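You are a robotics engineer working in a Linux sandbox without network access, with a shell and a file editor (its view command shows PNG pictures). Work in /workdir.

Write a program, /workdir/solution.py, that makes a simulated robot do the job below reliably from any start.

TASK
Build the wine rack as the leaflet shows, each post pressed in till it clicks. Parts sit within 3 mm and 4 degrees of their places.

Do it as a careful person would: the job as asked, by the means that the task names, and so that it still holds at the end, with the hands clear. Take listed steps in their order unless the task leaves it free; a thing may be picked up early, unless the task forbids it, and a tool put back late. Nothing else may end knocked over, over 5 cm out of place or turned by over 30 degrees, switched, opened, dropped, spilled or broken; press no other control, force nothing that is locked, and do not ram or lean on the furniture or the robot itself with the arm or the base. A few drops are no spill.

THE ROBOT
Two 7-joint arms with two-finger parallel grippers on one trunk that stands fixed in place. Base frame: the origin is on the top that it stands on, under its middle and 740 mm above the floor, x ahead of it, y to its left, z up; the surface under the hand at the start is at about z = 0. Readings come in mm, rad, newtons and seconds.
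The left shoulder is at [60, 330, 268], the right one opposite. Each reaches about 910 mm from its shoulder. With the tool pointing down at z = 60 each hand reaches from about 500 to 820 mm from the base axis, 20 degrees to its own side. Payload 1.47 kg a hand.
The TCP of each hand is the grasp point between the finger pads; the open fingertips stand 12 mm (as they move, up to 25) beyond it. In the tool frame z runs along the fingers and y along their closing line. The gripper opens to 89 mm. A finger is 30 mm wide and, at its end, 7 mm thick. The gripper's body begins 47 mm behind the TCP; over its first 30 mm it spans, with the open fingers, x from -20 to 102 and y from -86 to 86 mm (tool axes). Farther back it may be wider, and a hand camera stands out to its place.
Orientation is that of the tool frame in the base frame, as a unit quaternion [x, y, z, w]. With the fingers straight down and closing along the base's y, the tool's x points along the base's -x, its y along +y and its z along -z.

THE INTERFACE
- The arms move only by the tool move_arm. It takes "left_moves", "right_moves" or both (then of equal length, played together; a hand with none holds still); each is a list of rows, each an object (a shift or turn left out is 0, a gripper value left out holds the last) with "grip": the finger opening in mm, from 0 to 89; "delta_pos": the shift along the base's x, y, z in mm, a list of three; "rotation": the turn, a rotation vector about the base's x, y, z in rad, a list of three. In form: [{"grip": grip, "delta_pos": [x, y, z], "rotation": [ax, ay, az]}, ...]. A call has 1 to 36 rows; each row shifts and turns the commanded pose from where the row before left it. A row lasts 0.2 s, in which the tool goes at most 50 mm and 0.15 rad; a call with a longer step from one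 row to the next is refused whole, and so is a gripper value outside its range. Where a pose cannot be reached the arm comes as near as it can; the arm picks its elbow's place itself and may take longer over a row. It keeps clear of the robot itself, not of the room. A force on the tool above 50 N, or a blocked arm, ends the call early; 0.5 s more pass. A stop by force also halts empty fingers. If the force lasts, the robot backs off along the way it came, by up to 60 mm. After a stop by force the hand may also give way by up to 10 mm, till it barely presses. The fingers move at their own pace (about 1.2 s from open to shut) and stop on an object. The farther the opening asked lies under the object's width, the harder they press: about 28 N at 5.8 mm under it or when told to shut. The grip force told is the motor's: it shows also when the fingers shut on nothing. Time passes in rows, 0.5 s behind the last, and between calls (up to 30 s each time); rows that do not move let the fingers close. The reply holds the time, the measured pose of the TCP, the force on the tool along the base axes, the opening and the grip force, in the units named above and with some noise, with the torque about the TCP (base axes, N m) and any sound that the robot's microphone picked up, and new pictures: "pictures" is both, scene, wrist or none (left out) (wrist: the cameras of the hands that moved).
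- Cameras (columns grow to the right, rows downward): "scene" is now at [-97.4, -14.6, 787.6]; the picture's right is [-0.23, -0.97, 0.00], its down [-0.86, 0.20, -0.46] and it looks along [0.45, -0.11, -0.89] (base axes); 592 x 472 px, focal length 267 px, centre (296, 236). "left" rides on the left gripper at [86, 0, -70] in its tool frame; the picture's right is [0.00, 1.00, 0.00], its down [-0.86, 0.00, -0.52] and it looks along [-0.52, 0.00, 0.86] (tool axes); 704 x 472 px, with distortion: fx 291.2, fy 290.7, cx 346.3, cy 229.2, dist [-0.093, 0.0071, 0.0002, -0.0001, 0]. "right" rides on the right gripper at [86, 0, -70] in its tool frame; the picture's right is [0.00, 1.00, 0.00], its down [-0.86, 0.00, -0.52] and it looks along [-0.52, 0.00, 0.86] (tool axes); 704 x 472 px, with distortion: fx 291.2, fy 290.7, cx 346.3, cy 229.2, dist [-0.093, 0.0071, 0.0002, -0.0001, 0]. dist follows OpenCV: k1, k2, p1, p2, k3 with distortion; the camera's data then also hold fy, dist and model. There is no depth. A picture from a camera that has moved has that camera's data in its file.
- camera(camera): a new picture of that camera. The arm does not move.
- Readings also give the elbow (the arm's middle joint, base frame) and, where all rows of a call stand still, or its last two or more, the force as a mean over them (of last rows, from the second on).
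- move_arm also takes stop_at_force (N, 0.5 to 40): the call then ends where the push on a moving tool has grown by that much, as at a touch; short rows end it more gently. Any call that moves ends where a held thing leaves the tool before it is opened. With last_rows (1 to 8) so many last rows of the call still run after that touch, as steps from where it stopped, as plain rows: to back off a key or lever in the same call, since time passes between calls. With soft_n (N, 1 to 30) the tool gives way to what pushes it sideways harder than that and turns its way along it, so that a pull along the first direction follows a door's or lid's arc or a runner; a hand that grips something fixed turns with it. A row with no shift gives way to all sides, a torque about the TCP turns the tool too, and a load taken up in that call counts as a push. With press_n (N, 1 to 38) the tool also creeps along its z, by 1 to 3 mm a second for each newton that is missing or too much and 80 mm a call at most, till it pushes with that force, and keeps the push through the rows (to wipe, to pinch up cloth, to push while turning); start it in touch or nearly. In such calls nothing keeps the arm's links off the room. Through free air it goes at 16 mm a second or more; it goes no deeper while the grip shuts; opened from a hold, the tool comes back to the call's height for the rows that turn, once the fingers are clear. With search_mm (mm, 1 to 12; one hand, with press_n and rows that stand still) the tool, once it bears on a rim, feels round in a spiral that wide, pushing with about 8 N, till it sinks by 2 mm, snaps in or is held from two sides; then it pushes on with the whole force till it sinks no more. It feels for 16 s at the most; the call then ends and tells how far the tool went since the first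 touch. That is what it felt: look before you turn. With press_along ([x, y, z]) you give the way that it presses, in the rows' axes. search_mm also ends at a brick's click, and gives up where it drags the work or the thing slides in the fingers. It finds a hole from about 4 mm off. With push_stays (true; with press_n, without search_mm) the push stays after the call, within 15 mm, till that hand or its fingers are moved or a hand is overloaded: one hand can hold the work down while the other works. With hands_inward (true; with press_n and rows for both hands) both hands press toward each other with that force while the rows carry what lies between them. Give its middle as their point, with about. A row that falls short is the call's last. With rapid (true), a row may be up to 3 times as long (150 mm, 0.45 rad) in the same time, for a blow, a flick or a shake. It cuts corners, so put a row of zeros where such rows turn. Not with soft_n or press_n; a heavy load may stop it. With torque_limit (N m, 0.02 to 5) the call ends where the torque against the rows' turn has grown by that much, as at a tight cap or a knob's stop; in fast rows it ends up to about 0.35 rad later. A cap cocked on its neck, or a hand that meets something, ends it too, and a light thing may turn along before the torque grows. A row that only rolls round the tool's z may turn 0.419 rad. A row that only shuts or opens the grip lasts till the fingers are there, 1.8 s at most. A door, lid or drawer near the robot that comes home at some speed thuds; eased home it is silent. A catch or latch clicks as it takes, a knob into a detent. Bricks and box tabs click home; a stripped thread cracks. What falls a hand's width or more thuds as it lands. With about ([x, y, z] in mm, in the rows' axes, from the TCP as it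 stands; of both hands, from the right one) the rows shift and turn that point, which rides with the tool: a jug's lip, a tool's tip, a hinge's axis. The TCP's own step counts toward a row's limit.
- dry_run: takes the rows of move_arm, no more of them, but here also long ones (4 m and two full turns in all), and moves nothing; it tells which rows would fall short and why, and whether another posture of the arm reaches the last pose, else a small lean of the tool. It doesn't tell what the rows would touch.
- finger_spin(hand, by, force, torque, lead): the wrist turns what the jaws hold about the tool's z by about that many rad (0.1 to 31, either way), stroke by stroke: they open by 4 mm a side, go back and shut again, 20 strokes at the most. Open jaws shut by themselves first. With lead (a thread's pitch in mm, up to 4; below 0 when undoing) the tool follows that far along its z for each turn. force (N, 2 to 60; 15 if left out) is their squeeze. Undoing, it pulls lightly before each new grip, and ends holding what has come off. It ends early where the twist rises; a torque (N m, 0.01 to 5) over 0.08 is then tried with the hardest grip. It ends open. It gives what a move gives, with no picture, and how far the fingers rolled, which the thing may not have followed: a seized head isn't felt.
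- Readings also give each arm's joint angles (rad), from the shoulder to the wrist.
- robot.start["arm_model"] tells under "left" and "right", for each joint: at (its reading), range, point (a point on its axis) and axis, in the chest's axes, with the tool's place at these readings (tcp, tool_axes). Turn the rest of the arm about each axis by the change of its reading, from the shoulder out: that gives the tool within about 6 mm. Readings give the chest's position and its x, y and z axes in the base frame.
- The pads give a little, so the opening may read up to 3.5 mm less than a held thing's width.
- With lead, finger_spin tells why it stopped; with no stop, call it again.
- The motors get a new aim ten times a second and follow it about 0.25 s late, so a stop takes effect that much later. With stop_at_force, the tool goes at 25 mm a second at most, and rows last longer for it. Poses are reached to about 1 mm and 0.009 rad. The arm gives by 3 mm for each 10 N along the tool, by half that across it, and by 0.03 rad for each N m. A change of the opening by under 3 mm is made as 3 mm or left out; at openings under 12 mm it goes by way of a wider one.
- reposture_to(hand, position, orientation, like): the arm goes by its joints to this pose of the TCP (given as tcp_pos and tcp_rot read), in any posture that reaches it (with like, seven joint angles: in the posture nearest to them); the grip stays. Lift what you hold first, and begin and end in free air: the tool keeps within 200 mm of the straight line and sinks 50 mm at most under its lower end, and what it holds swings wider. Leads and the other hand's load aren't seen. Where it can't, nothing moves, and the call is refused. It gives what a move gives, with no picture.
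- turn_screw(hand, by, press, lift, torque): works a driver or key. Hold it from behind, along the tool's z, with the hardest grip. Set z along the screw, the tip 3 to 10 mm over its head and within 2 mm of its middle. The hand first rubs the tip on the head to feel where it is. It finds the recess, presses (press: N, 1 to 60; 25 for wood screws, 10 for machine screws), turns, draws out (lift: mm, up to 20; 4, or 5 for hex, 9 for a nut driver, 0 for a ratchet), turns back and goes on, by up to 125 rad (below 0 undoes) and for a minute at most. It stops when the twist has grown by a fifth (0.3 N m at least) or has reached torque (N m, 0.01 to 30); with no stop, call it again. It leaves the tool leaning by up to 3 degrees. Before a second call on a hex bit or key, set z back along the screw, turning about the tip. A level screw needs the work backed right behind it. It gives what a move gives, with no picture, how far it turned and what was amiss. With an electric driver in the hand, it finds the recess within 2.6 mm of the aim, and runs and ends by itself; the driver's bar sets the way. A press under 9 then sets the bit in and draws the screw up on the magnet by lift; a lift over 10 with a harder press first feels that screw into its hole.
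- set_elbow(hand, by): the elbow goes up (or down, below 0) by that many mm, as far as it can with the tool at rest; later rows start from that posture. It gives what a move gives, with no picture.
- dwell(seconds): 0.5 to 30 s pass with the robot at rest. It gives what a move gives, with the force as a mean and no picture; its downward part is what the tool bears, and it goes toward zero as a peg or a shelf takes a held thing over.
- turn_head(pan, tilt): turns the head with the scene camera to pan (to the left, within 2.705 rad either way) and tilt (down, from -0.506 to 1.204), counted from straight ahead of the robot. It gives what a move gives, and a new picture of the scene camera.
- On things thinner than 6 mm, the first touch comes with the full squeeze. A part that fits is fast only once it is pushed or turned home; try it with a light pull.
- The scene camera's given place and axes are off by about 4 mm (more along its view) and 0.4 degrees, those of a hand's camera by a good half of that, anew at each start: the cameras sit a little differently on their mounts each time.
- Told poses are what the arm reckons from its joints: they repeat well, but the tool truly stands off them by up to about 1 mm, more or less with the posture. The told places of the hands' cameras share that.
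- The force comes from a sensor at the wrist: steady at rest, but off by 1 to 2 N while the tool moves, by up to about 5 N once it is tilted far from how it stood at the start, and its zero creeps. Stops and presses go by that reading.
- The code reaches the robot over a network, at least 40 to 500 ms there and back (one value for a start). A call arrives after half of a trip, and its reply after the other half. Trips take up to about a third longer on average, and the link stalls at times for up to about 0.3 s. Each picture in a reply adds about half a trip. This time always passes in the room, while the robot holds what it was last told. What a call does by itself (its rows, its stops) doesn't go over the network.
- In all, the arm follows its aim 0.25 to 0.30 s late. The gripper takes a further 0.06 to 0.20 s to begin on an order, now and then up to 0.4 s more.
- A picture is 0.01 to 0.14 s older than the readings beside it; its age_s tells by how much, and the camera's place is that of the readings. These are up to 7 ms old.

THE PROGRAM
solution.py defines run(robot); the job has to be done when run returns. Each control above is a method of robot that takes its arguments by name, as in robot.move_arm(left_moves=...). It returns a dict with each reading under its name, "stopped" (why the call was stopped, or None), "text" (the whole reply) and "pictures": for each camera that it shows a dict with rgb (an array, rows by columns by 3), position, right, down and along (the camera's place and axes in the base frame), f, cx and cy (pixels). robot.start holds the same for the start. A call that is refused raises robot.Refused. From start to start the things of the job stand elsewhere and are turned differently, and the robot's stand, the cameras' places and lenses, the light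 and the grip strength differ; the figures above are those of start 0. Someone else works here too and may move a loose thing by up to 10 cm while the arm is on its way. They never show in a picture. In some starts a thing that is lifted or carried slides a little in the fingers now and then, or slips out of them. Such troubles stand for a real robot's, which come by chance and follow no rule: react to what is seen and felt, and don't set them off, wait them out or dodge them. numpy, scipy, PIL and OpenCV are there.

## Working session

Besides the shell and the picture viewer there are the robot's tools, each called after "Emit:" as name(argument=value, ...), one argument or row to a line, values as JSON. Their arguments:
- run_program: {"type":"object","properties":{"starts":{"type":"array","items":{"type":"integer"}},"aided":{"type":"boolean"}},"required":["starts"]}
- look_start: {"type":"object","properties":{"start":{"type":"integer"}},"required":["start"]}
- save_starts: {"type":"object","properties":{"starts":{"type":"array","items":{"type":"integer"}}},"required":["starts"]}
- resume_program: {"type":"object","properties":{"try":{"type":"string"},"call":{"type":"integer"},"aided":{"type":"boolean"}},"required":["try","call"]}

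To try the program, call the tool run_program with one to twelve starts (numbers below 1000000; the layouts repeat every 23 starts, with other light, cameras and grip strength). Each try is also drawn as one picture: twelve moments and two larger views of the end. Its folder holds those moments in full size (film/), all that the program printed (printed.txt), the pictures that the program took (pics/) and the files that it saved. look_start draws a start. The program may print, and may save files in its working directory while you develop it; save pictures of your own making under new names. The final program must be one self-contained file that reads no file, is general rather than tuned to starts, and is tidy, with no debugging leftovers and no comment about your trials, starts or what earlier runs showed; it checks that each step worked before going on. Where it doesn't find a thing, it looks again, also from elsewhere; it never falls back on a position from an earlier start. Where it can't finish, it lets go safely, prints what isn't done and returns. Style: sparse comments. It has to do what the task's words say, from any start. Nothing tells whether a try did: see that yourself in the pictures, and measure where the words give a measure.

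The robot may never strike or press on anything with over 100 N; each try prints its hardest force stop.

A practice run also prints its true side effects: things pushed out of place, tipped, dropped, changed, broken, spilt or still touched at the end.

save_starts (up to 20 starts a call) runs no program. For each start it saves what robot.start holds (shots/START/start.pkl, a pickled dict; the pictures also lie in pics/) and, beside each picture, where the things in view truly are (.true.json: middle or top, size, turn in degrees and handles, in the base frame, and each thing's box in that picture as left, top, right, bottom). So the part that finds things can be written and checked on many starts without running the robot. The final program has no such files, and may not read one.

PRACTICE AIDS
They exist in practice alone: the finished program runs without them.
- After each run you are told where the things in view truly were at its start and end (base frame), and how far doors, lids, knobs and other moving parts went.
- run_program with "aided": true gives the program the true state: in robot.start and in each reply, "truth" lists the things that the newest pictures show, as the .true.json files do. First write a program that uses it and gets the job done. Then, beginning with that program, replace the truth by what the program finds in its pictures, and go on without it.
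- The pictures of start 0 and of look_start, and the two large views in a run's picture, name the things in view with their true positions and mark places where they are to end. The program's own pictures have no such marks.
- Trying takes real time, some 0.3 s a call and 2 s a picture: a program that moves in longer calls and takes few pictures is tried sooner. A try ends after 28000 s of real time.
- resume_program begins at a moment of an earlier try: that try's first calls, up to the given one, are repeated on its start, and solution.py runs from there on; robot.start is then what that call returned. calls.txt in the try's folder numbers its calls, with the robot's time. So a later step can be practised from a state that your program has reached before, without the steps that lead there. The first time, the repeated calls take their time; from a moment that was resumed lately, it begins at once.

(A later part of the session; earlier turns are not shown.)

```bash
cd /workdir && sed -n 1,85p solution.py; sed -n '/^def post_shape/,/^# ---.*searching by colour/p' solution.py
```

```text
"""Builds the wine rack: base, then rails and posts tier by tier, then the two top bars."""
import collections
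import functools
import itertools
import math

import cv2
import numpy as np
from numpy.linalg import inv as inverse
from scipy import ndimage
from scipy.spatial.transform import Rotation

HANDS = ("left", "right")
EX, EY, EZ = np.eye(3)


# ---------------------------------------------------------------- rigid frames

def unit(v):
    v = np.asarray(v, float)
    return v / np.maximum(np.linalg.norm(v, axis=-1, keepdims=True), 1e-12)


def frame(pos=(0, 0, 0), rot=None):
    T = np.eye(4)
    T[:3, 3] = pos
    if rot is not None:
        T[:3, :3] = rot
    return T


def rotvec(v):
    return Rotation.from_rotvec(v).as_matrix()


def turn(axis, angle):
    return frame(rot=rotvec(np.asarray(axis, float) * angle))


def times(R, v):
    return np.einsum("...ij,...j->...i", R, v)


def apply(T, points):
    return np.asarray(points, float) @ T[:3, :3].T + T[:3, 3]


def shifted(T, by):
    return frame(T[:3, 3] + by, T[:3, :3])


def step_between(A, B):
    """Shift and rotation vector (base axes) that lead from A to B."""
    return B[:3, 3] - A[:3, 3], Rotation.from_matrix(B[:3, :3] @ A[:3, :3].T).as_rotvec()


def gap_between(A, B):
    shift, spin = step_between(A, B)
    return np.linalg.norm(shift), np.linalg.norm(spin)


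def blend(A, B, t):
    shift, spin = step_between(A, B)
    return frame(A[:3, 3] + t * shift, rotvec(t * spin) @ A[:3, :3])


def tool_down(pos, yaw, lean=0.0):
    """Fingers down, the camera looking toward `yaw`; `lean` tips the view down."""
    return frame(pos, rotvec(EZ * yaw) @ rotvec(EY * lean) @ np.diag([-1.0, 1.0, -1.0]))


def heading(T):
    return math.atan2(T[1, 0], T[0, 0])


# ---------------------------------------------------------------- shapes (mm)

PEG_X, PEG_Y, PEG_LENGTH = 110.0, 65.0, 14.0
THIN_PEG, THICK_PEG, HOLE_R = 4.3, 5.7, 5.85
RAIL_HEIGHT, POST_BODY, WIDTH = 36.0, 66.0, 22.0
TIER = RAIL_HEIGHT + POST_BODY
HOLDER_SOCKETS = (-97.5, -32.5, 32.5, 97.5)
SIGNS = (-1, 1)


def post_shape():
    shape = Shape("black")
    shape.rod(0, 0, (-POST_BODY / 2, POST_BODY / 2), WIDTH / 2 - 0.2)
    for s in SIGNS:
        shape.ring([0, 0, s * (POST_BODY / 2 - 0.4)], WIDTH / 2 - 0.3, s, 1, 1.0, 24)
        shape.peg(0, 0, s * POST_BODY / 2, s, THIN_PEG if s > 0 else THICK_PEG)
    for angle in np.arange(8) * np.pi / 4:
        out = np.array([math.cos(angle), math.sin(angle), 0])
        shape.paint([out[0] * 10], [out[1] * 10], np.linspace(-26, 26, 7), out)
    return shape.finish()


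def bar_shape():
    shape, side = Shape("red"), WIDTH / 2
    shape.slab((-79.6, 79.6), (-side + 0.4, side - 0.4), (-1.4, 15.4), step=4.0)
    xs = np.linspace(-50, 50, 11)
    for s in SIGNS:
        shape.peg(s * PEG_Y, 0, -2, -1, THICK_PEG)
        shape.paint(xs, [s * side], [7], s * EY)
        shape.paint(xs, [-5, 5], [7 + 9 * s], s * EZ)
    return shape.finish()


def holder_shape():
    """The block that the posts come in; its x axis runs under their row."""
    shape = Shape("ochre")
    shape.slab((-122.5, 122.5), (-24, 80), (-9, 9), 0.6, 7.0)
    for s in SIGNS:
        shape.ring([s * PEG_Y, 60, 9], 6.5, 1, -1)
    shape.paint(np.linspace(-115, 115, 11), [22, 40, 70], [9], EZ)
    return shape.finish()


def leaflet_shape():
    """The board that shows the steps, upright on the middle of its foot."""
    shape = Shape("cream")
    shape.line([0, -211, 0], [0, 211, 0], -EX, -EZ, step=8.0)
    for s in SIGNS:
        shape.line([0, s * 211, 0], [0, s * 211, 297], -EX, s * EY, step=6.0)
    shape.solids.append(span((0, 330), (-211, 211), (0, 320)))
    return shape.finish()


LEAFLET = leaflet_shape()
SHAPES = {"base": base_shape(), "neck rail": rail_shape("pine", 15.1, 10.8),
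          "bottle rail": rail_shape("walnut", 32.0, 16.0), "post": post_shape(),
          "top bar": bar_shape(), "holder": holder_shape()}


def joined(shapes, poses):
    """Upright shapes as one."""
    whole = Shape(shapes[0].colour)
    for shape, pose in zip(shapes, poses):
        edges, sides = shape.edges.copy(), shape.sides.copy()
        edges[:, :4] = edges[:, :4] @ pose[:3, :3].T
        edges[:, 0] += pose[:3, 3]
        sides[:, :3] = apply(pose, sides[:, :3])
        whole.edges.append(edges)
        whole.sides += list(sides)
        whole.solids += list(placed(pose, shape.solids))
    whole.skin = shapes[0].skin
    return whole.finish()


def fingertip(opening):
    """How far the fingertips stand beyond the TCP."""
    return math.sqrt(55.0 ** 2 - (opening / 2 - 9) ** 2) - 30


def gripper_solids(opening):
    """Fingers first (six solids), then the body, the camera and the wrist."""
    tip, inside = fingertip(opening), opening / 2
    knuckle = np.array([np.interp(opening, [22, 40, 60, 89], v) for v in ([55, 64, 73, 81], [-44, -50, -58, -69])])
    root = np.array([inside + 10, tip - 46])
    along = unit(knuckle - root)
    solids = []
    for s in SIGNS:
        solids.append(span((-15.5, 15.5), (s * inside, s * (inside + 7.5)), (tip - 10, tip)))
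        solids.append(span((-15.5, 15.5), (s * inside, s * (inside + 13)), (tip - 42, tip - 10)))
        solids.append(span((-17, 17), (s * inside, s * (inside + 16)), (-60, tip - 42)))
    for s in SIGNS:
        middle = (root + knuckle) / 2
        rot = np.array([[1, 0, 0], [0, s * along[0], -along[1]], [0, along[1], s * along[0]]])
        solids.append(box([0, s * middle[0], middle[1]], [10, np.linalg.norm(knuckle - root) / 2 + 5, 8], rot))
        solids.append(span((-8, 8), (s * 45, s * (knuckle[0] + 7)), (-92, knuckle[1])))
    solids += [span((-24, 31), (-52, 52), (-80, -47)), span((-36, 38), (-52, 52), (-160, -80)),
               span((38, 80), (-6, 6), (-125, -88)), span((72, 114), (-16, 16), (-100, -54)),
               span((-42, 42), (-42, 42), (-215, -160))]
    return np.array(solids)


# ---------------------------------------------------------------- clearances

def extent(solids):
    return (np.abs(solids[..., 1:4, :]) * solids[..., 4, :, None]).sum(-2)


def nearest_in(solids, points):
    """The nearest point of each box, or of each cylinder's axis."""
    half = solids[:, 4] * np.where(solids[:, 5, :1] > 0, EZ, 1)
    local = np.clip(times(solids[:, 1:4], points - solids[:, 0]), -half, half)
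    return solids[:, 0] + (local[:, :, None] * solids[:, 1:4]).sum(1)


def gaps(a, b):
    """A lower bound on the distance of each pair of solids, below zero where they overlap."""
    on_b = nearest_in(b, nearest_in(a, nearest_in(b, a[:, 0])))
    crossed = np.cross(a[:, 1:4, None], b[:, None, 1:4]).reshape(-1, 9, 3)
    normals = np.concatenate([a[:, 1:4], b[:, 1:4], crossed, (on_b - nearest_in(a, on_b))[:, None]], 1)
    normals = unit(normals + 1e-6 * EZ)
    gap = np.abs(times(normals, b[:, 0] - a[:, 0]))
    for solids in (a, b):
        x, y, z = np.moveaxis(np.abs(normals @ np.swapaxes(solids[:, 1:4], 1, 2)) * solids[:, None, 4], -1, 0)
        gap -= z + np.where(solids[:, 5, :1] > 0, np.hypot(x, y), x + y)
    return gap.max(1)


def clearance(movers, others, cap=30.0):
    """The least gap, up to `cap`, from each set of movers (n, m, 6, 3) to the other solids."""
    apart = (np.abs(movers[:, :, None, 0] - others[..., None, :, 0, :])
             - extent(movers)[:, :, None] - extent(others)[..., None, :, :])
    n, i, j = np.nonzero((apart < cap).all(-1))
    least = np.full(len(movers), float(cap))
    np.minimum.at(least, n, gaps(movers[n, i], others[j] if others.ndim == 3 else others[n, j]))
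    return least


def slab_below(height):
    return span((-2000, 2000), (-2000, 2000), (-100, height))[None]


def sunk(shape, pose, others):
    """How deep a part in this pose would be in the table or, pegs aside, in the other solids."""
    own = placed(pose, shape.solids)
    bodies = [solids[solids[:, 4, 0] > HOLE_R] for solids in (own, others)]
    return -min(lowest(own).min(), clearance(bodies[0][None], bodies[1])[0])


# ---------------------------------------------------------------- pictures

COLOURS = {"table": [(-0.65, 0, 0), (0.15, 0, 0)],
           "cream": [(-0.2, 0.07, 0.09), (0.45, 0.05, 0.05)],
           "base": [(-0.65, 0.37, 0.45), (-0.05, 0.32, 0.44)],
           "pine": [(-0.7, 0.23, 0.36), (0, 0.2, 0.36), (0.4, 0.07, 0.21)],
           "ochre": [(-0.6, 0.27, 0.48), (0.1, 0.24, 0.45)],
           "walnut": [(-1.7, 0.31, 0.22), (-0.6, 0.43, 0.37)],
           "black": [(-1.6, 0.14, 0.15), (-1.9, 0.03, 0.02), (-1.0, 0.05, 0.04)],
           "red": [(-1.3, 0.8, -0.06), (-0.5, 1.0, -0.13)]}
UNSEEN, OTHER = -2, -1
LABEL = {name: number for number, name in enumerate(COLOURS)}


def tones(rgb, white):
    """Log brightness, red over green and green over blue, relative to the table's colour."""
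    return np.log(rgb / white + 0.04) @ np.array([[1 / 3, 1, 0], [1 / 3, -1, 1], [1 / 3, 0, -1]])


def colour_labels(rgb, white):
    tone = tones(rgb.reshape(-1, 3), white)
    misses = []
    for name, corners in COLOURS.items():
        spread = np.array([0.3, 0.12, 0.07] if name == "red" else [0.2, 0.035, 0.05])
        samples = np.concatenate([np.linspace(a, b, 4) for a, b in zip(corners, corners[1:])]) / spread
        scaled = tone / spread
        misses.append(((samples ** 2).sum(1) - 2 * scaled @ samples.T).min(1) + (scaled ** 2).sum(1))
    return np.where(np.min(misses, 0) < 9, np.argmin(misses, 0), OTHER).astype(np.int8).reshape(rgb.shape[:-1])


def lattice(xs, ys, zs):
    return np.stack(np.meshgrid(xs, ys, zs, indexing="ij"), -1).reshape(-1, 3).astype(float)


TABLE_SPOTS = lattice(np.arange(0, 700, 16), np.arange(-480, 480, 16), [0])


def first_hits(eye, points, solids):
    """At what share of the way from the eye to each point a solid is met; 1 if none is."""
    if not len(solids) or not len(points):
        return np.ones(len(points))
    middle = points.mean(0)
    ray, radius = middle - eye, np.linalg.norm(points - middle, axis=1).max()
    t = np.clip((solids[:, 0] - eye) @ ray / (ray @ ray), 0, 1)
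    off = np.linalg.norm(solids[:, 0] - eye - t[:, None] * ray, axis=1)
    solids = solids[off < radius + np.linalg.norm(solids[:, 4], axis=1)]
    axes, half = solids[:, 1:4], solids[:, None, 4]
    origin = np.einsum("kij,kj->ki", axes, eye - solids[:, 0])[:, None]
    way = (points - eye) @ np.swapaxes(axes, 1, 2)
    way[np.abs(way) < 1e-9] = 1e-9
    a, b = (-half - origin) / way, (half - origin) / way
    enter, leave = np.minimum(a, b).max(-1), np.maximum(a, b).min(-1)
    rod = solids[:, 5, 0] > 0
    o, w = origin[rod, :, :2], way[rod, :, :2]
    ww, ow = (w * w).sum(-1), (o * w).sum(-1)
    root = np.sqrt(np.maximum(ow ** 2 - ww * ((o * o).sum(-1) - half[rod, :, 0] ** 2), 0))
    enter[rod], leave[rod] = np.maximum(enter[rod], (-ow - root) / ww), np.minimum(leave[rod], (-ow + root) / ww)
    return np.where((enter < leave) & (leave > 0), enter, 1).min(0, initial=1)


class Lens:
    """What is learnt about one hand camera: where it sits on the tool and how far off that is told."""

    def __init__(self):
        self.mount, self.count, self.error, self.white = np.eye(4), 0, np.eye(4), None

    def note(self, mount):
        self.count += 1
        self.mount = blend(self.mount, mount, 1 / self.count)


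class View:
    def __init__(self, picture, lens, tool, opening):
        axes = np.array([picture["right"], picture["down"], picture["along"]]).T
        self.told = frame(picture["position"], Rotation.from_matrix(axes).as_matrix())
        self.lens = lens
        lens.note(inverse(tool) @ self.told)
        self.tool = self.told @ inverse(lens.mount)
        self.focal = np.array([picture["f"], picture.get("fy", picture["f"])])
        self.centre = np.array([picture["cx"], picture["cy"]])
        self.dist = np.array(picture.get("dist", np.zeros(5)), float)
        self.image = cv2.GaussianBlur(np.asarray(picture["rgb"], np.float32), (0, 0), 0.7)
        self.size = np.array(self.image.shape[1::-1])
        self.fingers = placed(self.tool, gripper_solids(opening)[:11])
        self.blockers = np.zeros((0, 6, 3))

    @property
    def pose(self):
        return self.told @ self.lens.error

    def pixels(self, local):
        depth = np.maximum(local[..., 2], 1.0)
        x, y = np.clip(local[..., 0] / depth, -2, 2), np.clip(local[..., 1] / depth, -2, 2)
        k1, k2, p1, p2, k3 = self.dist
        r2 = x * x + y * y
        scale = 1 + r2 * (k1 + r2 * (k2 + r2 * k3))
        return np.stack([x * scale + 2 * p1 * x * y + p2 * (r2 + 2 * x * x),
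                         y * scale + p1 * (r2 + 2 * y * y) + 2 * p2 * x * y], -1) * self.focal + self.centre

    def project(self, points):
        return self.pixels(apply(inverse(self.pose), points))

    def inside(self, pixels, margin=4):
        return ((pixels > margin) & (pixels < self.size - 1 - margin)).all(-1)

    def sees(self, points, solids=()):
        seen = self.inside(self.project(points))
        blockers = np.concatenate([grown(self.fingers, 1.0), self.blockers, *solids])
        seen[seen] = first_hits(self.pose[:3, 3], points[seen], blockers) >= 1
        return seen

    def sample(self, pixels):
        grid = pixels.astype(np.float32)
        return cv2.remap(self.image, grid[..., 0], grid[..., 1], cv2.INTER_LINEAR, borderMode=cv2.BORDER_REPLICATE)

    def colours_at(self, points):
        return self.sample(self.project(points)[None])[0] if len(points) else np.zeros((0, 3))

    def table_colours(self):
        return self.colours_at(TABLE_SPOTS[self.sees(TABLE_SPOTS)])

    def white(self):
        """The table's colour at this picture's exposure."""
        tone = tones(self.table_colours(), self.lens.white)
        level = tone[(np.abs(tone[:, 1:]) < 0.025).all(1) & (tone[:, 0] > -0.7), 0]
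        return self.lens.white * (np.exp(np.percentile(level, 60)) - 0.04 if len(level) > 15 else 1)

    def labels(self):
        return colour_labels(self.image[::2, ::2], self.white)

    def labels_at(self, points, solids, table):
        """The colour shown at each point, leaving out what the solids hide and what lies beside the table."""
        eye, cell = self.pose[:3, 3], 4
        grid = lattice(*(np.arange(cell / 2, size, cell) for size in self.size), [0])[:, None, :2]
        flat = cv2.undistortPoints((grid - self.centre) / self.focal, np.eye(3), self.dist)[:, 0]
        rays = unit(np.c_[flat, np.ones(len(flat))]) @ self.pose[:3, :3].T
        solids = np.concatenate([self.fingers, self.blockers, solids])
        depth = np.concatenate([2000 * first_hits(eye, eye + 2000 * some, solids) for some in np.array_split(rays, 24)])
        ground = eye + rays * eye[2] / np.maximum(-rays[:, 2:], 1e-6)
        beside = ((ground[:, :2] < table[0]) | (ground[:, :2] > table[1])).any(1)
        shape = (-1, len(np.arange(cell / 2, self.size[1], cell)))
        depth = cv2.erode(depth.reshape(shape), np.ones((3, 3)))
        local = apply(inverse(self.pose), points)
        pixels = self.pixels(local)
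        seen = np.flatnonzero(self.inside(pixels))
        u, v = pixels[seen].T
        coarse = (u / cell).astype(int), (v / cell).astype(int)
        shown = self.labels[(v / 2 + 0.5).astype(int), (u / 2 + 0.5).astype(int)]
        masked = (np.linalg.norm(local[seen], axis=1) > depth[coarse]) | beside.reshape(shape)[coarse] & (shown != LABEL["red"])
        labels = np.full(len(points), UNSEEN, np.int8)
        labels[seen] = np.where(masked, UNSEEN, shown)
        return labels


# ---------------------------------------------------------------- fitting shapes to edges

def outline(view, shape, pose, others):
    """Points (part frame) of the edges that this view should show, with tangents and weights."""
    eye = apply(inverse(pose), view.pose[:3, 3])
    points, tangents, face_a, face_b, weights = np.moveaxis(shape.edges, 1, 0)
    sight = unit(eye - points)
    facing = np.stack([(face_a * sight).sum(1), (face_b * sight).sum(1)])
    blurred = (np.abs(facing.min(0) - 0.06) < 0.06) & (np.linalg.norm(eye - points, axis=1) > 120)
    keep = (facing.max(0) > 0.1) & ~blurred
    points, tangents, weights = [points[keep]], [tangents[keep]], [weights[keep, 0]]
    toward = (eye - shape.sides[:, :3]) * [1, 1, 0]
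    ratio = shape.sides[:, 3:4] / np.maximum(np.linalg.norm(toward, axis=1, keepdims=True), 1e-6)
    keep = ratio[:, 0] < 0.5
    sides, toward, ratio = shape.sides[keep], unit(toward[keep]), ratio[keep]
    for s in SIGNS:
        points.append(sides[:, :3] + sides[:, 3:4] * (ratio * toward + s * np.sqrt(1 - ratio ** 2) * np.cross(EZ, toward)))
        tangents.append(np.tile(EZ, (len(sides), 1)))
        weights.append(sides[:, 4])
    points, tangents, weights = np.concatenate(points), np.concatenate(tangents), np.concatenate(weights)
    own = placed(pose, grown(shape.solids, -0.9))
    seen = view.sees(apply(pose, points), [own, others])
    return points[seen], tangents[seen], weights[seen]


class Matches:
    """The picture's edges nearest to a shape's outline, searched across the outline."""

    def __init__(self, view, shape, pose, others, reach_mm, least_px=2.0):
        self.view = view
        self.points, tangents, self.weights = outline(view, shape, pose, others)
        self.expected = self.weights.copy()
        self.pixels = self.normals = np.zeros((0, 2))
        if not len(self.points):
            return
        to_camera = inverse(view.pose) @ pose
        local = apply(to_camera, self.points)
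        pixels = view.pixels(local)
        along = unit(view.pixels(apply(to_camera, self.points + 0.2 * tangents)) - pixels)
        self.normals = along[:, ::-1] * [1, -1]
        reach = np.clip(reach_mm * view.focal[0] / np.linalg.norm(local, axis=1), least_px, 30)[:, None]
        steps = np.arange(-np.ceil(reach.max()) - 2, np.ceil(reach.max()) + 2.1, 0.5)
        across = pixels[:, None] + steps[:, None] * self.normals[:, None]
        profile = sum(view.sample(across + k * along[:, None]) for k in (-1.2, 0, 1.2)) / 3
        change, steps = profile[:, 4:] - profile[:, :-4], steps[2:-2]
        level = cv2.blur(profile.mean(-1), (9, 1))[:, 2:-2] + 30
        slope = np.sqrt((change ** 2).mean(-1) + 3 * change.var(-1))
        strength = slope / level
        peak = np.zeros(slope.shape, bool)
        peak[:, 1:-1] = (slope[:, 1:-1] >= slope[:, 2:]) & (slope[:, 1:-1] > slope[:, :-2])
        score = peak * (np.abs(steps) <= reach) * np.minimum(strength, 0.25) * np.exp(-0.7 * (steps / reach) ** 2)
        rows, best = np.arange(len(score)), np.clip(score.argmax(1), 1, len(steps) - 2)
        a, b, c = slope[rows, best - 1], slope[rows, best], slope[rows, best + 1]
        offset = steps[best] + 0.25 * np.clip((a - c) / np.minimum(a - 2 * b + c, -1e-6), -1, 1)
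        self.pixels = pixels + offset[:, None] * self.normals
        self.weights = self.weights * (score[rows, best] > 0) * np.clip((strength[rows, best] - 0.025) / 0.06, 0, 1)

    def linearise(self, pose):
        """Misfits (px) and their slopes for a twist of the part (base axes, about its middle) and of the lens."""
        camera = self.view.pose
        world = apply(pose, self.points)
        local = apply(inverse(camera), world)
        pixels = self.view.pixels(local)
        misfit = ((pixels - self.pixels) * self.normals).sum(1)
        slope = np.stack([((self.view.pixels(local + 0.1 * e) - pixels) * self.normals).sum(1) * 10 for e in np.eye(3)], 1)
        in_base = slope @ camera[:3, :3].T
        return misfit, np.hstack([in_base, np.cross(world - pose[:3, 3], in_base)]), -np.hstack([slope, np.cross(local, slope)])

    def trust(self, misfit, scale):
        return self.weights / (1 + (misfit / scale) ** 2) ** 2


def twisted(pose, twist):
    turned = Rotation.from_rotvec(twist[3:]) * Rotation.from_matrix(pose[:3, :3])
    return frame(pose[:3, 3] + twist[:3], turned.as_matrix())


def stiffness(shift, spin, axes=np.eye(3)):
    """Prior on a twist: standard deviations (mm, rad) along the given axes."""
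    sigma = np.concatenate([np.broadcast_to(shift, 3), np.broadcast_to(spin, 3)])
    basis = np.kron(np.eye(2), axes)
    return basis @ np.diag(sigma ** -2.0) @ basis.T


ON_TABLE = stiffness([20, 20, 0.02], [2e-4, 2e-4, 0.3])
NO_SOLIDS = np.zeros((0, 6, 3))


class Part:
    """A thing of the job. `prior` tells which ways it is free to have moved, `catches` whether posts click into it."""

    def __init__(self, kind, pose, prior=ON_TABLE):
        self.kind, self.shape, self.pose, self.prior = kind, SHAPES[kind], pose, prior
        self.first_seen, self.catches = pose[:3, 3], None

    @property
    def solids(self):
        return placed(self.pose, self.shape.solids)

    @property
    def position(self):
        return self.pose[:3, 3]


class Fit:
    """A shape's pose refined against some views.

    `support` is the share of its outline that they show; `evidence` also grows with the outline's length.
    """

    def __init__(self, shape, pose, views, others=NO_SOLIDS, prior=ON_TABLE, reach=(6.0, 3.0, 1.0)):
        self.pose, self.prior = pose, prior
        for reach_mm in reach:
            matches = [Matches(view, shape, self.pose, others, reach_mm) for view in views]
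            matches = [m for m in matches if len(m.points)]
            for scale in (0.8 + reach_mm, 0.8 + reach_mm / 2, 0.7 + reach_mm / 4):
                self.information = prior.copy()
                pull = prior @ np.concatenate(step_between(pose, self.pose))
                for match in matches:
                    misfit, slope, _ = match.linearise(self.pose)
                    weighted = slope.T * match.trust(misfit, scale)
                    self.information += weighted @ slope
                    pull += weighted @ misfit
                self.pose = twisted(self.pose, -np.linalg.solve(self.information, pull))
        self.seen = sum(match.expected.sum() for match in matches)
        found = sum(match.trust(match.linearise(self.pose)[0], 1.8).sum() for match in matches)
        self.support, self.evidence = found / max(self.seen, 1.0), found - self.seen / 2


def calibrate(parts, views, solids_besides):
    """Refines the parts' poses and the hand cameras' errors together."""
    lenses = list({id(view.lens): view.lens for view in views}.values())
    starts = [part.pose for part in parts]
    priors = [part.prior for part in parts] + [stiffness(3.0, 0.006)] * len(lenses)
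    size = 6 * (len(parts) + len(lenses))
    for reach_mm in (7.0, 5.0, 3.0, 2.0, 1.0):
        matches = [(i, Matches(view, part.shape, part.pose, others, reach_mm))
                   for i, (part, others) in enumerate(zip(parts, map(solids_besides, parts))) for view in views]
        for scale in (0.8 + reach_mm, 0.8 + reach_mm / 2, 0.6 + reach_mm / 4):
            information, pull = np.zeros((size, size)), np.zeros(size)
            offsets = [step_between(start, part.pose) for start, part in zip(starts, parts)]
            offsets += [step_between(np.eye(4), lens.error) for lens in lenses]
            for i, (prior, offset) in enumerate(zip(priors, offsets)):
                information[6 * i:6 * i + 6, 6 * i:6 * i + 6] = prior
                pull[6 * i:6 * i + 6] = prior @ np.concatenate(offset)
            for i, match in matches:
                if len(match.points):
                    misfit, of_part, of_lens = match.linearise(parts[i].pose)
                    j = len(parts) + lenses.index(match.view.lens)
                    index = np.r_[6 * i:6 * i + 6, 6 * j:6 * j + 6]
                    slope = np.hstack([of_part, of_lens])
                    weighted = slope.T * match.trust(misfit, scale)
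                    information[np.ix_(index, index)] += weighted @ slope
                    pull[index] += weighted @ misfit
            step = -np.linalg.solve(information, pull).reshape(-1, 6)
            for part, twist in zip(parts, step):
                part.pose = twisted(part.pose, twist)
            for lens, twist in zip(lenses, step[len(parts):]):
                lens.error = lens.error @ twisted(np.eye(4), twist)


def tint(shape, pose, views, others):
    """The share of the shape's visible faces that show its colour."""
    points, normals = apply(pose, shape.skin[:, 0] - 2 * shape.skin[:, 1]), shape.skin[:, 1] @ pose[:3, :3].T
    own, labels = placed(pose, grown(shape.solids, -1)), [np.zeros(0, np.int8)]
    for view in views:
        seen = (unit(view.pose[:3, 3] - points) * normals).sum(1) > 0.4
        seen[seen] = view.sees(points[seen] + 3 * normals[seen], [own, others])
        labels.append(colour_labels(view.colours_at(points[seen]), view.white))
    labels = np.concatenate(labels)
    return ((labels == LABEL[shape.colour]).sum() + 0.5) / (len(labels) + 1)


# ---------------------------------------------------------------- searching by colour
```

```bash
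cd /workdir && cat src/h_plan.py
```

```text
from g_lookout import *  # DEV


# ---------------------------------------------------------------- choosing parts, hands and grasps

HOVER, DRAG = 110.0, 120.0
LIFTS = (HOVER, 170, 230)
DOWNWARD = turn(EY, np.pi)
Grasp = collections.namedtuple("Grasp", "pose width cost")
Hold = collections.namedtuple("Hold", "arm grasp tool opening posture cost")


@functools.cache
def symmetries(kind):
    count = 12 if kind == "post" else 2
    return np.array([turn(EZ, 2 * np.pi * k / count) for k in range(count)])


@functools.cache
def grasps(kind):
    """Tool poses in the part's frame, but for its symmetries, the handiest first."""
    found = []
    if kind == "post":
        for (height, extra), pitch in itertools.product(((20, 0), (8, 1), (-20, 2)), range(-180, 180, 15)):
            for back in (0, 19) if 25 < abs(pitch) < 155 else (0,):
                pose = frame(height * EZ) @ turn(EY, math.radians(pitch)) @ DOWNWARD @ frame(-back * EZ)
                found.append(Grasp(pose, WIDTH, extra + abs(pitch) / 9 + (pitch > 0) / 4 + back / 40))
    else:
        height, middle = (18.0, 7) if kind == "top bar" else (RAIL_HEIGHT, 0)
        alongs = (0, 25, -25, 45, -45) if kind == "top bar" else (0, 25, -25, 55, -55, 90, -90)
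        for along, roll, pitch in itertools.product(alongs, range(4), (0, 15, -15, 30, -30, 45, -45, 60, -60)):
            width, depth = (height, WIDTH) if roll % 2 else (WIDTH, height)
            for short in (-3, 6, 11) if kind == "top bar" else (6, 13):
                angle = math.radians(pitch)
                centre = depth / 2 - short - 25 * math.cos(angle) - 15 * abs(math.sin(angle))
                pose = (frame([along, 0, middle]) @ turn(EX, roll * np.pi / 2) @ frame(-centre * EZ)
                        @ turn(EY, angle) @ DOWNWARD)
                found.append(Grasp(pose, width, (along / 40) ** 2 + abs(pitch) / 15 + short / 8 + (depth - short < 10) + 0.5))
    own, usable = SHAPES[kind].solids, []
    for grasp in found:
        before_camera = clearance(placed(grasp.pose, box(EYE, [1, 1, 1])[None])[None], own, 45)[0]
        if before_camera > 25 and clearance(placed(grasp.pose, gripper_solids(grasp.width + 3))[None], own)[0] > 0.5:
            usable.append(grasp._replace(cost=grasp.cost + (45 - before_camera) / 5))
    return sorted(usable, key=lambda grasp: grasp.cost)


def way_out(tool):
    """Upward as far as that goes without a finger crossing the part."""
    return unit(EZ - tool[..., :3, 1] * tool[..., 2, 1, None])


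def closing_hand(width, opening):
    return np.concatenate([gripper_solids(opening), gripper_solids(width)[:6]])


def elbow_room(tools, hand, obstacles):
    """The least gap round the hand on its way down to each of these poses."""
    room, out = np.full(len(tools), 10.0), way_out(tools)
    for height in (0, 25, 55, *LIFTS):
        open_ = room > 0
        moved = tools[open_]
        moved[:, :3, 3] += height * out[open_]
        room[open_] = np.minimum(room[open_], clearance(placed(moved, hand), obstacles, 10))
    return room


class Planner(Lookout):
    def __init__(self, robot):
        super().__init__(robot)
        self.grudges = collections.Counter()

    def hold(self, arm, kind, pose, grasp, without=(), tilt=0.65, onward=None):
        """The cheapest way for this hand to be at this grasp of a part in this pose, if there is one."""
        tools = pose @ symmetries(kind) @ grasp.pose
        tools = tools[(tools[:, 2, 2] < 0.1) & (np.abs(tools[:, 2, 1]) < tilt)]
        if not len(tools):
            return None
        obstacles = self.obstacles(arm, without, parked=True)
        costs, openings = np.full(len(tools), np.inf), np.zeros(len(tools))
        for spare in (22, 13, 7):
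            todo = costs > (22 - spare) / 10
            room = elbow_room(tools[todo], closing_hand(grasp.width, grasp.width + spare), obstacles)
            cost = np.full(len(tools), np.inf)
            cost[todo] = np.where(room > 2.5, (10 - room) / 6 + (22 - spare) / 10, np.inf)
            openings[cost < costs], costs = grasp.width + spare, np.minimum(cost, costs)
        holds = []
        for tool, opening, cost in zip(tools, openings, costs):
            if np.isfinite(cost):
                path = [shifted(tool, height * way_out(tool)) for height in np.linspace(HOVER, 0, 4)]
                path += [] if onward is None else [shifted(tool, share * onward) for share in (0.3, 0.6, 1)]
                if clearance(placed(np.array(path), gripper_solids(grasp.width)), obstacles).min() < 2.5:
                    continue
                posture, effort = arm.stance(path, gripper_solids(opening), obstacles)
                if posture is not None:
                    holds.append(Hold(arm, grasp, tool, opening, posture, cost + effort))
        return min(holds, key=lambda hold: hold.cost, default=None)

    def seat_hold(self, arm, kind, seat, grasp, without=()):
        return self.hold(arm, kind, seat, grasp, without, tilt=0.12)

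    def preference(self, part, arm):
        """Parts that hem in a rail come first."""
        rails = [rail.solids for rail in self.loose() if rail.kind in RAILS and rail is not part]
        hems = 70 - clearance(part.solids[None], np.concatenate([NO_SOLIDS, *rails]), 70)[0]
        return self.grudges[part, arm] - hems / 15 + 1.5 * (not self.other(arm).is_parked())

    def turn_of(self, part):
        """What lies on or by the rack is taken first; of each kind of rail the outermost is kept for the top."""
        middle = np.mean([other.first_seen[1] for other in self.parts])
        peers = [other for other in self.parts if other.kind == part.kind]
        outermost = max(peers, key=lambda other: (other.catches is False, abs(other.first_seen[1] - middle)))
        return (self.grudges[part] // 3 + (part.kind in RAILS and part is outermost)
                - self.on_rack(part) - 2 * (self.off_base(part.position) < 45))

    def plan_fetch(self, parts, seat):
        """One of these parts and a hold on it from which it can be seated, directly or by way of the other hand."""
        liking = {(part, arm): self.preference(part, arm) for part in parts for arm in self.arms}
        return self.plan_direct(parts[0].kind, seat, parts, liking) or self.plan_relay(parts[0].kind, seat, liking)

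    def plan_drag(self, part):
        """A fingertip hold on top of a part, and a free way to draw it off from the rack, lengthwise if that can be."""
        others, (low, high) = np.concatenate([self.solids([part]), self.scenery, POLE]), self.table
        length, off = part.pose[:3, part.shape.half.argmax()], part.position - self.rack[0].position
        ways = [DRAG * rotvec(EZ * k * np.pi / 6) @ unit(length * [1, 1, 0]) for k in range(12)]
        ways = [way for way in sorted(ways, key=lambda way: -abs(way @ length) - way @ unit(off) / 10)
                if np.linalg.norm(off + way) > np.linalg.norm(off) + 30
                and (np.abs((part.position + way)[:2] - (low + high) / 2) < (high - low) / 2 - 60).all()
                and all(sunk(part.shape, shifted(part.pose, share * way), others) < 4 for share in (0.2, 0.4, 0.7, 1))]
        tops = [part.pose[:3, :3] @ point for point, normal in part.shape.skin if part.pose[2, :3] @ normal > 0.6]
        leans = [*self.random.permutation([0.25, -0.25, 0.5, -0.5]), 0.8]
        tries = ((way, top) for way in ways for top in sorted(tops, key=lambda top: np.linalg.norm(top + way / 8) - top[2])[::3])
        for (way, top), pitch, arm in itertools.product(tries, leans, self.arms):
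            corner = Grasp(turn(EY, pitch) @ DOWNWARD @ frame([15 * np.sign(pitch), 0, -fingertip(0)]), 0, 0)
            hold = self.hold(arm, "post", frame(part.position + top), corner, [part], onward=way)
            if hold:
                return hold, way
        return None

    def plan_direct(self, kind, seat, parts, liking):
        best, least = None, np.inf
        for grasp, arm in itertools.product(grasps(kind), self.arms):
            takers = [part for part in parts if grasp.cost + liking[part, arm] + 3 < least]
            put = takers and self.seat_hold(arm, kind, seat, grasp, parts)
            for part in takers if put else ():
                cost = grasp.cost + liking[part, arm] + put.cost + self.grudges[part, arm, id(grasp)]
                take = cost + 1.5 < least and self.hold(arm, kind, part.pose, grasp, [part])
                if take and cost + take.cost < least:
                    best, least = (part, take), cost + take.cost
        return best

    def plan_relay(self, kind, seat, liking):
        takes = []
        for grasp in grasps(kind):
            off_middle = abs(grasp.pose[:3, 3] @ (EZ if kind == "post" else EX))
            for part, arm in liking if off_middle > 15 and len(takes) < 12 else ():
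                take = self.hold(arm, kind, part.pose, grasp, [part])
                if take:
                    takes.append((take.cost + grasp.cost / 2 + liking[part, arm] + self.grudges[part, arm, id(grasp)], part, take))
        for _, part, take in sorted(takes, key=lambda option: option[0]):
            if self.plan_meeting(take.arm, part, take.grasp, seat):
                return part, take
        return None

    def plan_meeting(self, giver, part, given, seat):
        """Holds in mid-air for both hands, the taker's being one from which the part can be seated."""
        taker, kind, tries = self.other(giver), part.kind, 0
        giving = np.concatenate([placed(given.pose @ frame(-back * EZ), closing_hand(given.width, given.width + 22))
                                 for back in (0, 30)])
        for grasp in grasps(kind):
            poses = symmetries(kind) @ grasp.pose
            hand = closing_hand(grasp.width, grasp.width + 22)
            room = np.min([clearance(placed(poses @ frame(-back * EZ), hand), giving, 12) for back in (0, 30, 70)], 0)
            if room.max() < 6 or not self.seat_hold(taker, kind, seat, grasp, [part]):
                continue
            for pose in poses[room >= 6][np.argsort(-room[room >= 6])[:3]]:
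                meeting = self.meeting_place(giver, part, given, Grasp(pose, grasp.width, grasp.cost))
                if meeting:
                    return meeting
            tries += 1
            if tries > 5:
                break
        return None

    def meeting_place(self, giver, part, given, taken):
        arms, both = (giver, self.other(giver)), (given, taken)
        turns = Rotation.random(600, random_state=self.random).as_matrix()
        fit = sum((turns @ grasp.pose[:3, 2]) @ [0.2, -arm.side, -0.5] for arm, grasp in zip(arms, both))
        spots = lattice([280, 380, 470], np.arange(-280, 281, 70), [200, 290, 400])
        near_rack = np.maximum(330 - np.linalg.norm((spots - self.rack[0].position)[:, :2], axis=1), 0)
        spot_costs = near_rack / 60 + spots[:, 2] / 150 + np.abs(spots[:, 1]) / 250
        options = sorted((spot_cost - 2 * fit[k], tuple(spot), k) for spot, spot_cost in zip(spots, spot_costs)
                         for k in np.argsort(-fit)[:10])
        obstacles = [np.concatenate([self.obstacles(arm, [part], parked=True), grown(self.other(arm).sweep, 25), slab_below(FLOOR + 30)])
                     for arm in arms]
        meetings = []
        for cost, spot, k in options[:300]:
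            pose, holds = frame(spot, turns[k]), []
            for arm, grasp, around in zip(arms, both, obstacles):
                path = pose @ grasp.pose @ np.array([frame(-back * EZ) for back in (70, 35, 0)])
                hand = gripper_solids(grasp.width + 22)
                if clearance(np.concatenate([placed(path, hand), placed(np.array([pose] * 3), part.shape.solids)], 1), around).min() < 25:
                    break
                posture, effort = arm.stance(path, hand, around)
                if posture is None:
                    break
                holds.append(Hold(arm, grasp, path[-1], grasp.width + 22, posture, effort))
            if len(holds) == 2 and clearance(giver.solids(holds[0].posture)[None, :12], arms[1].solids(holds[1].posture))[0] >= 30:
                meetings.append((cost + holds[0].cost + holds[1].cost, holds))
            if len(meetings) == 8:
                break
        return min(meetings, key=lambda meeting: meeting[0])[1] if meetings else None
```

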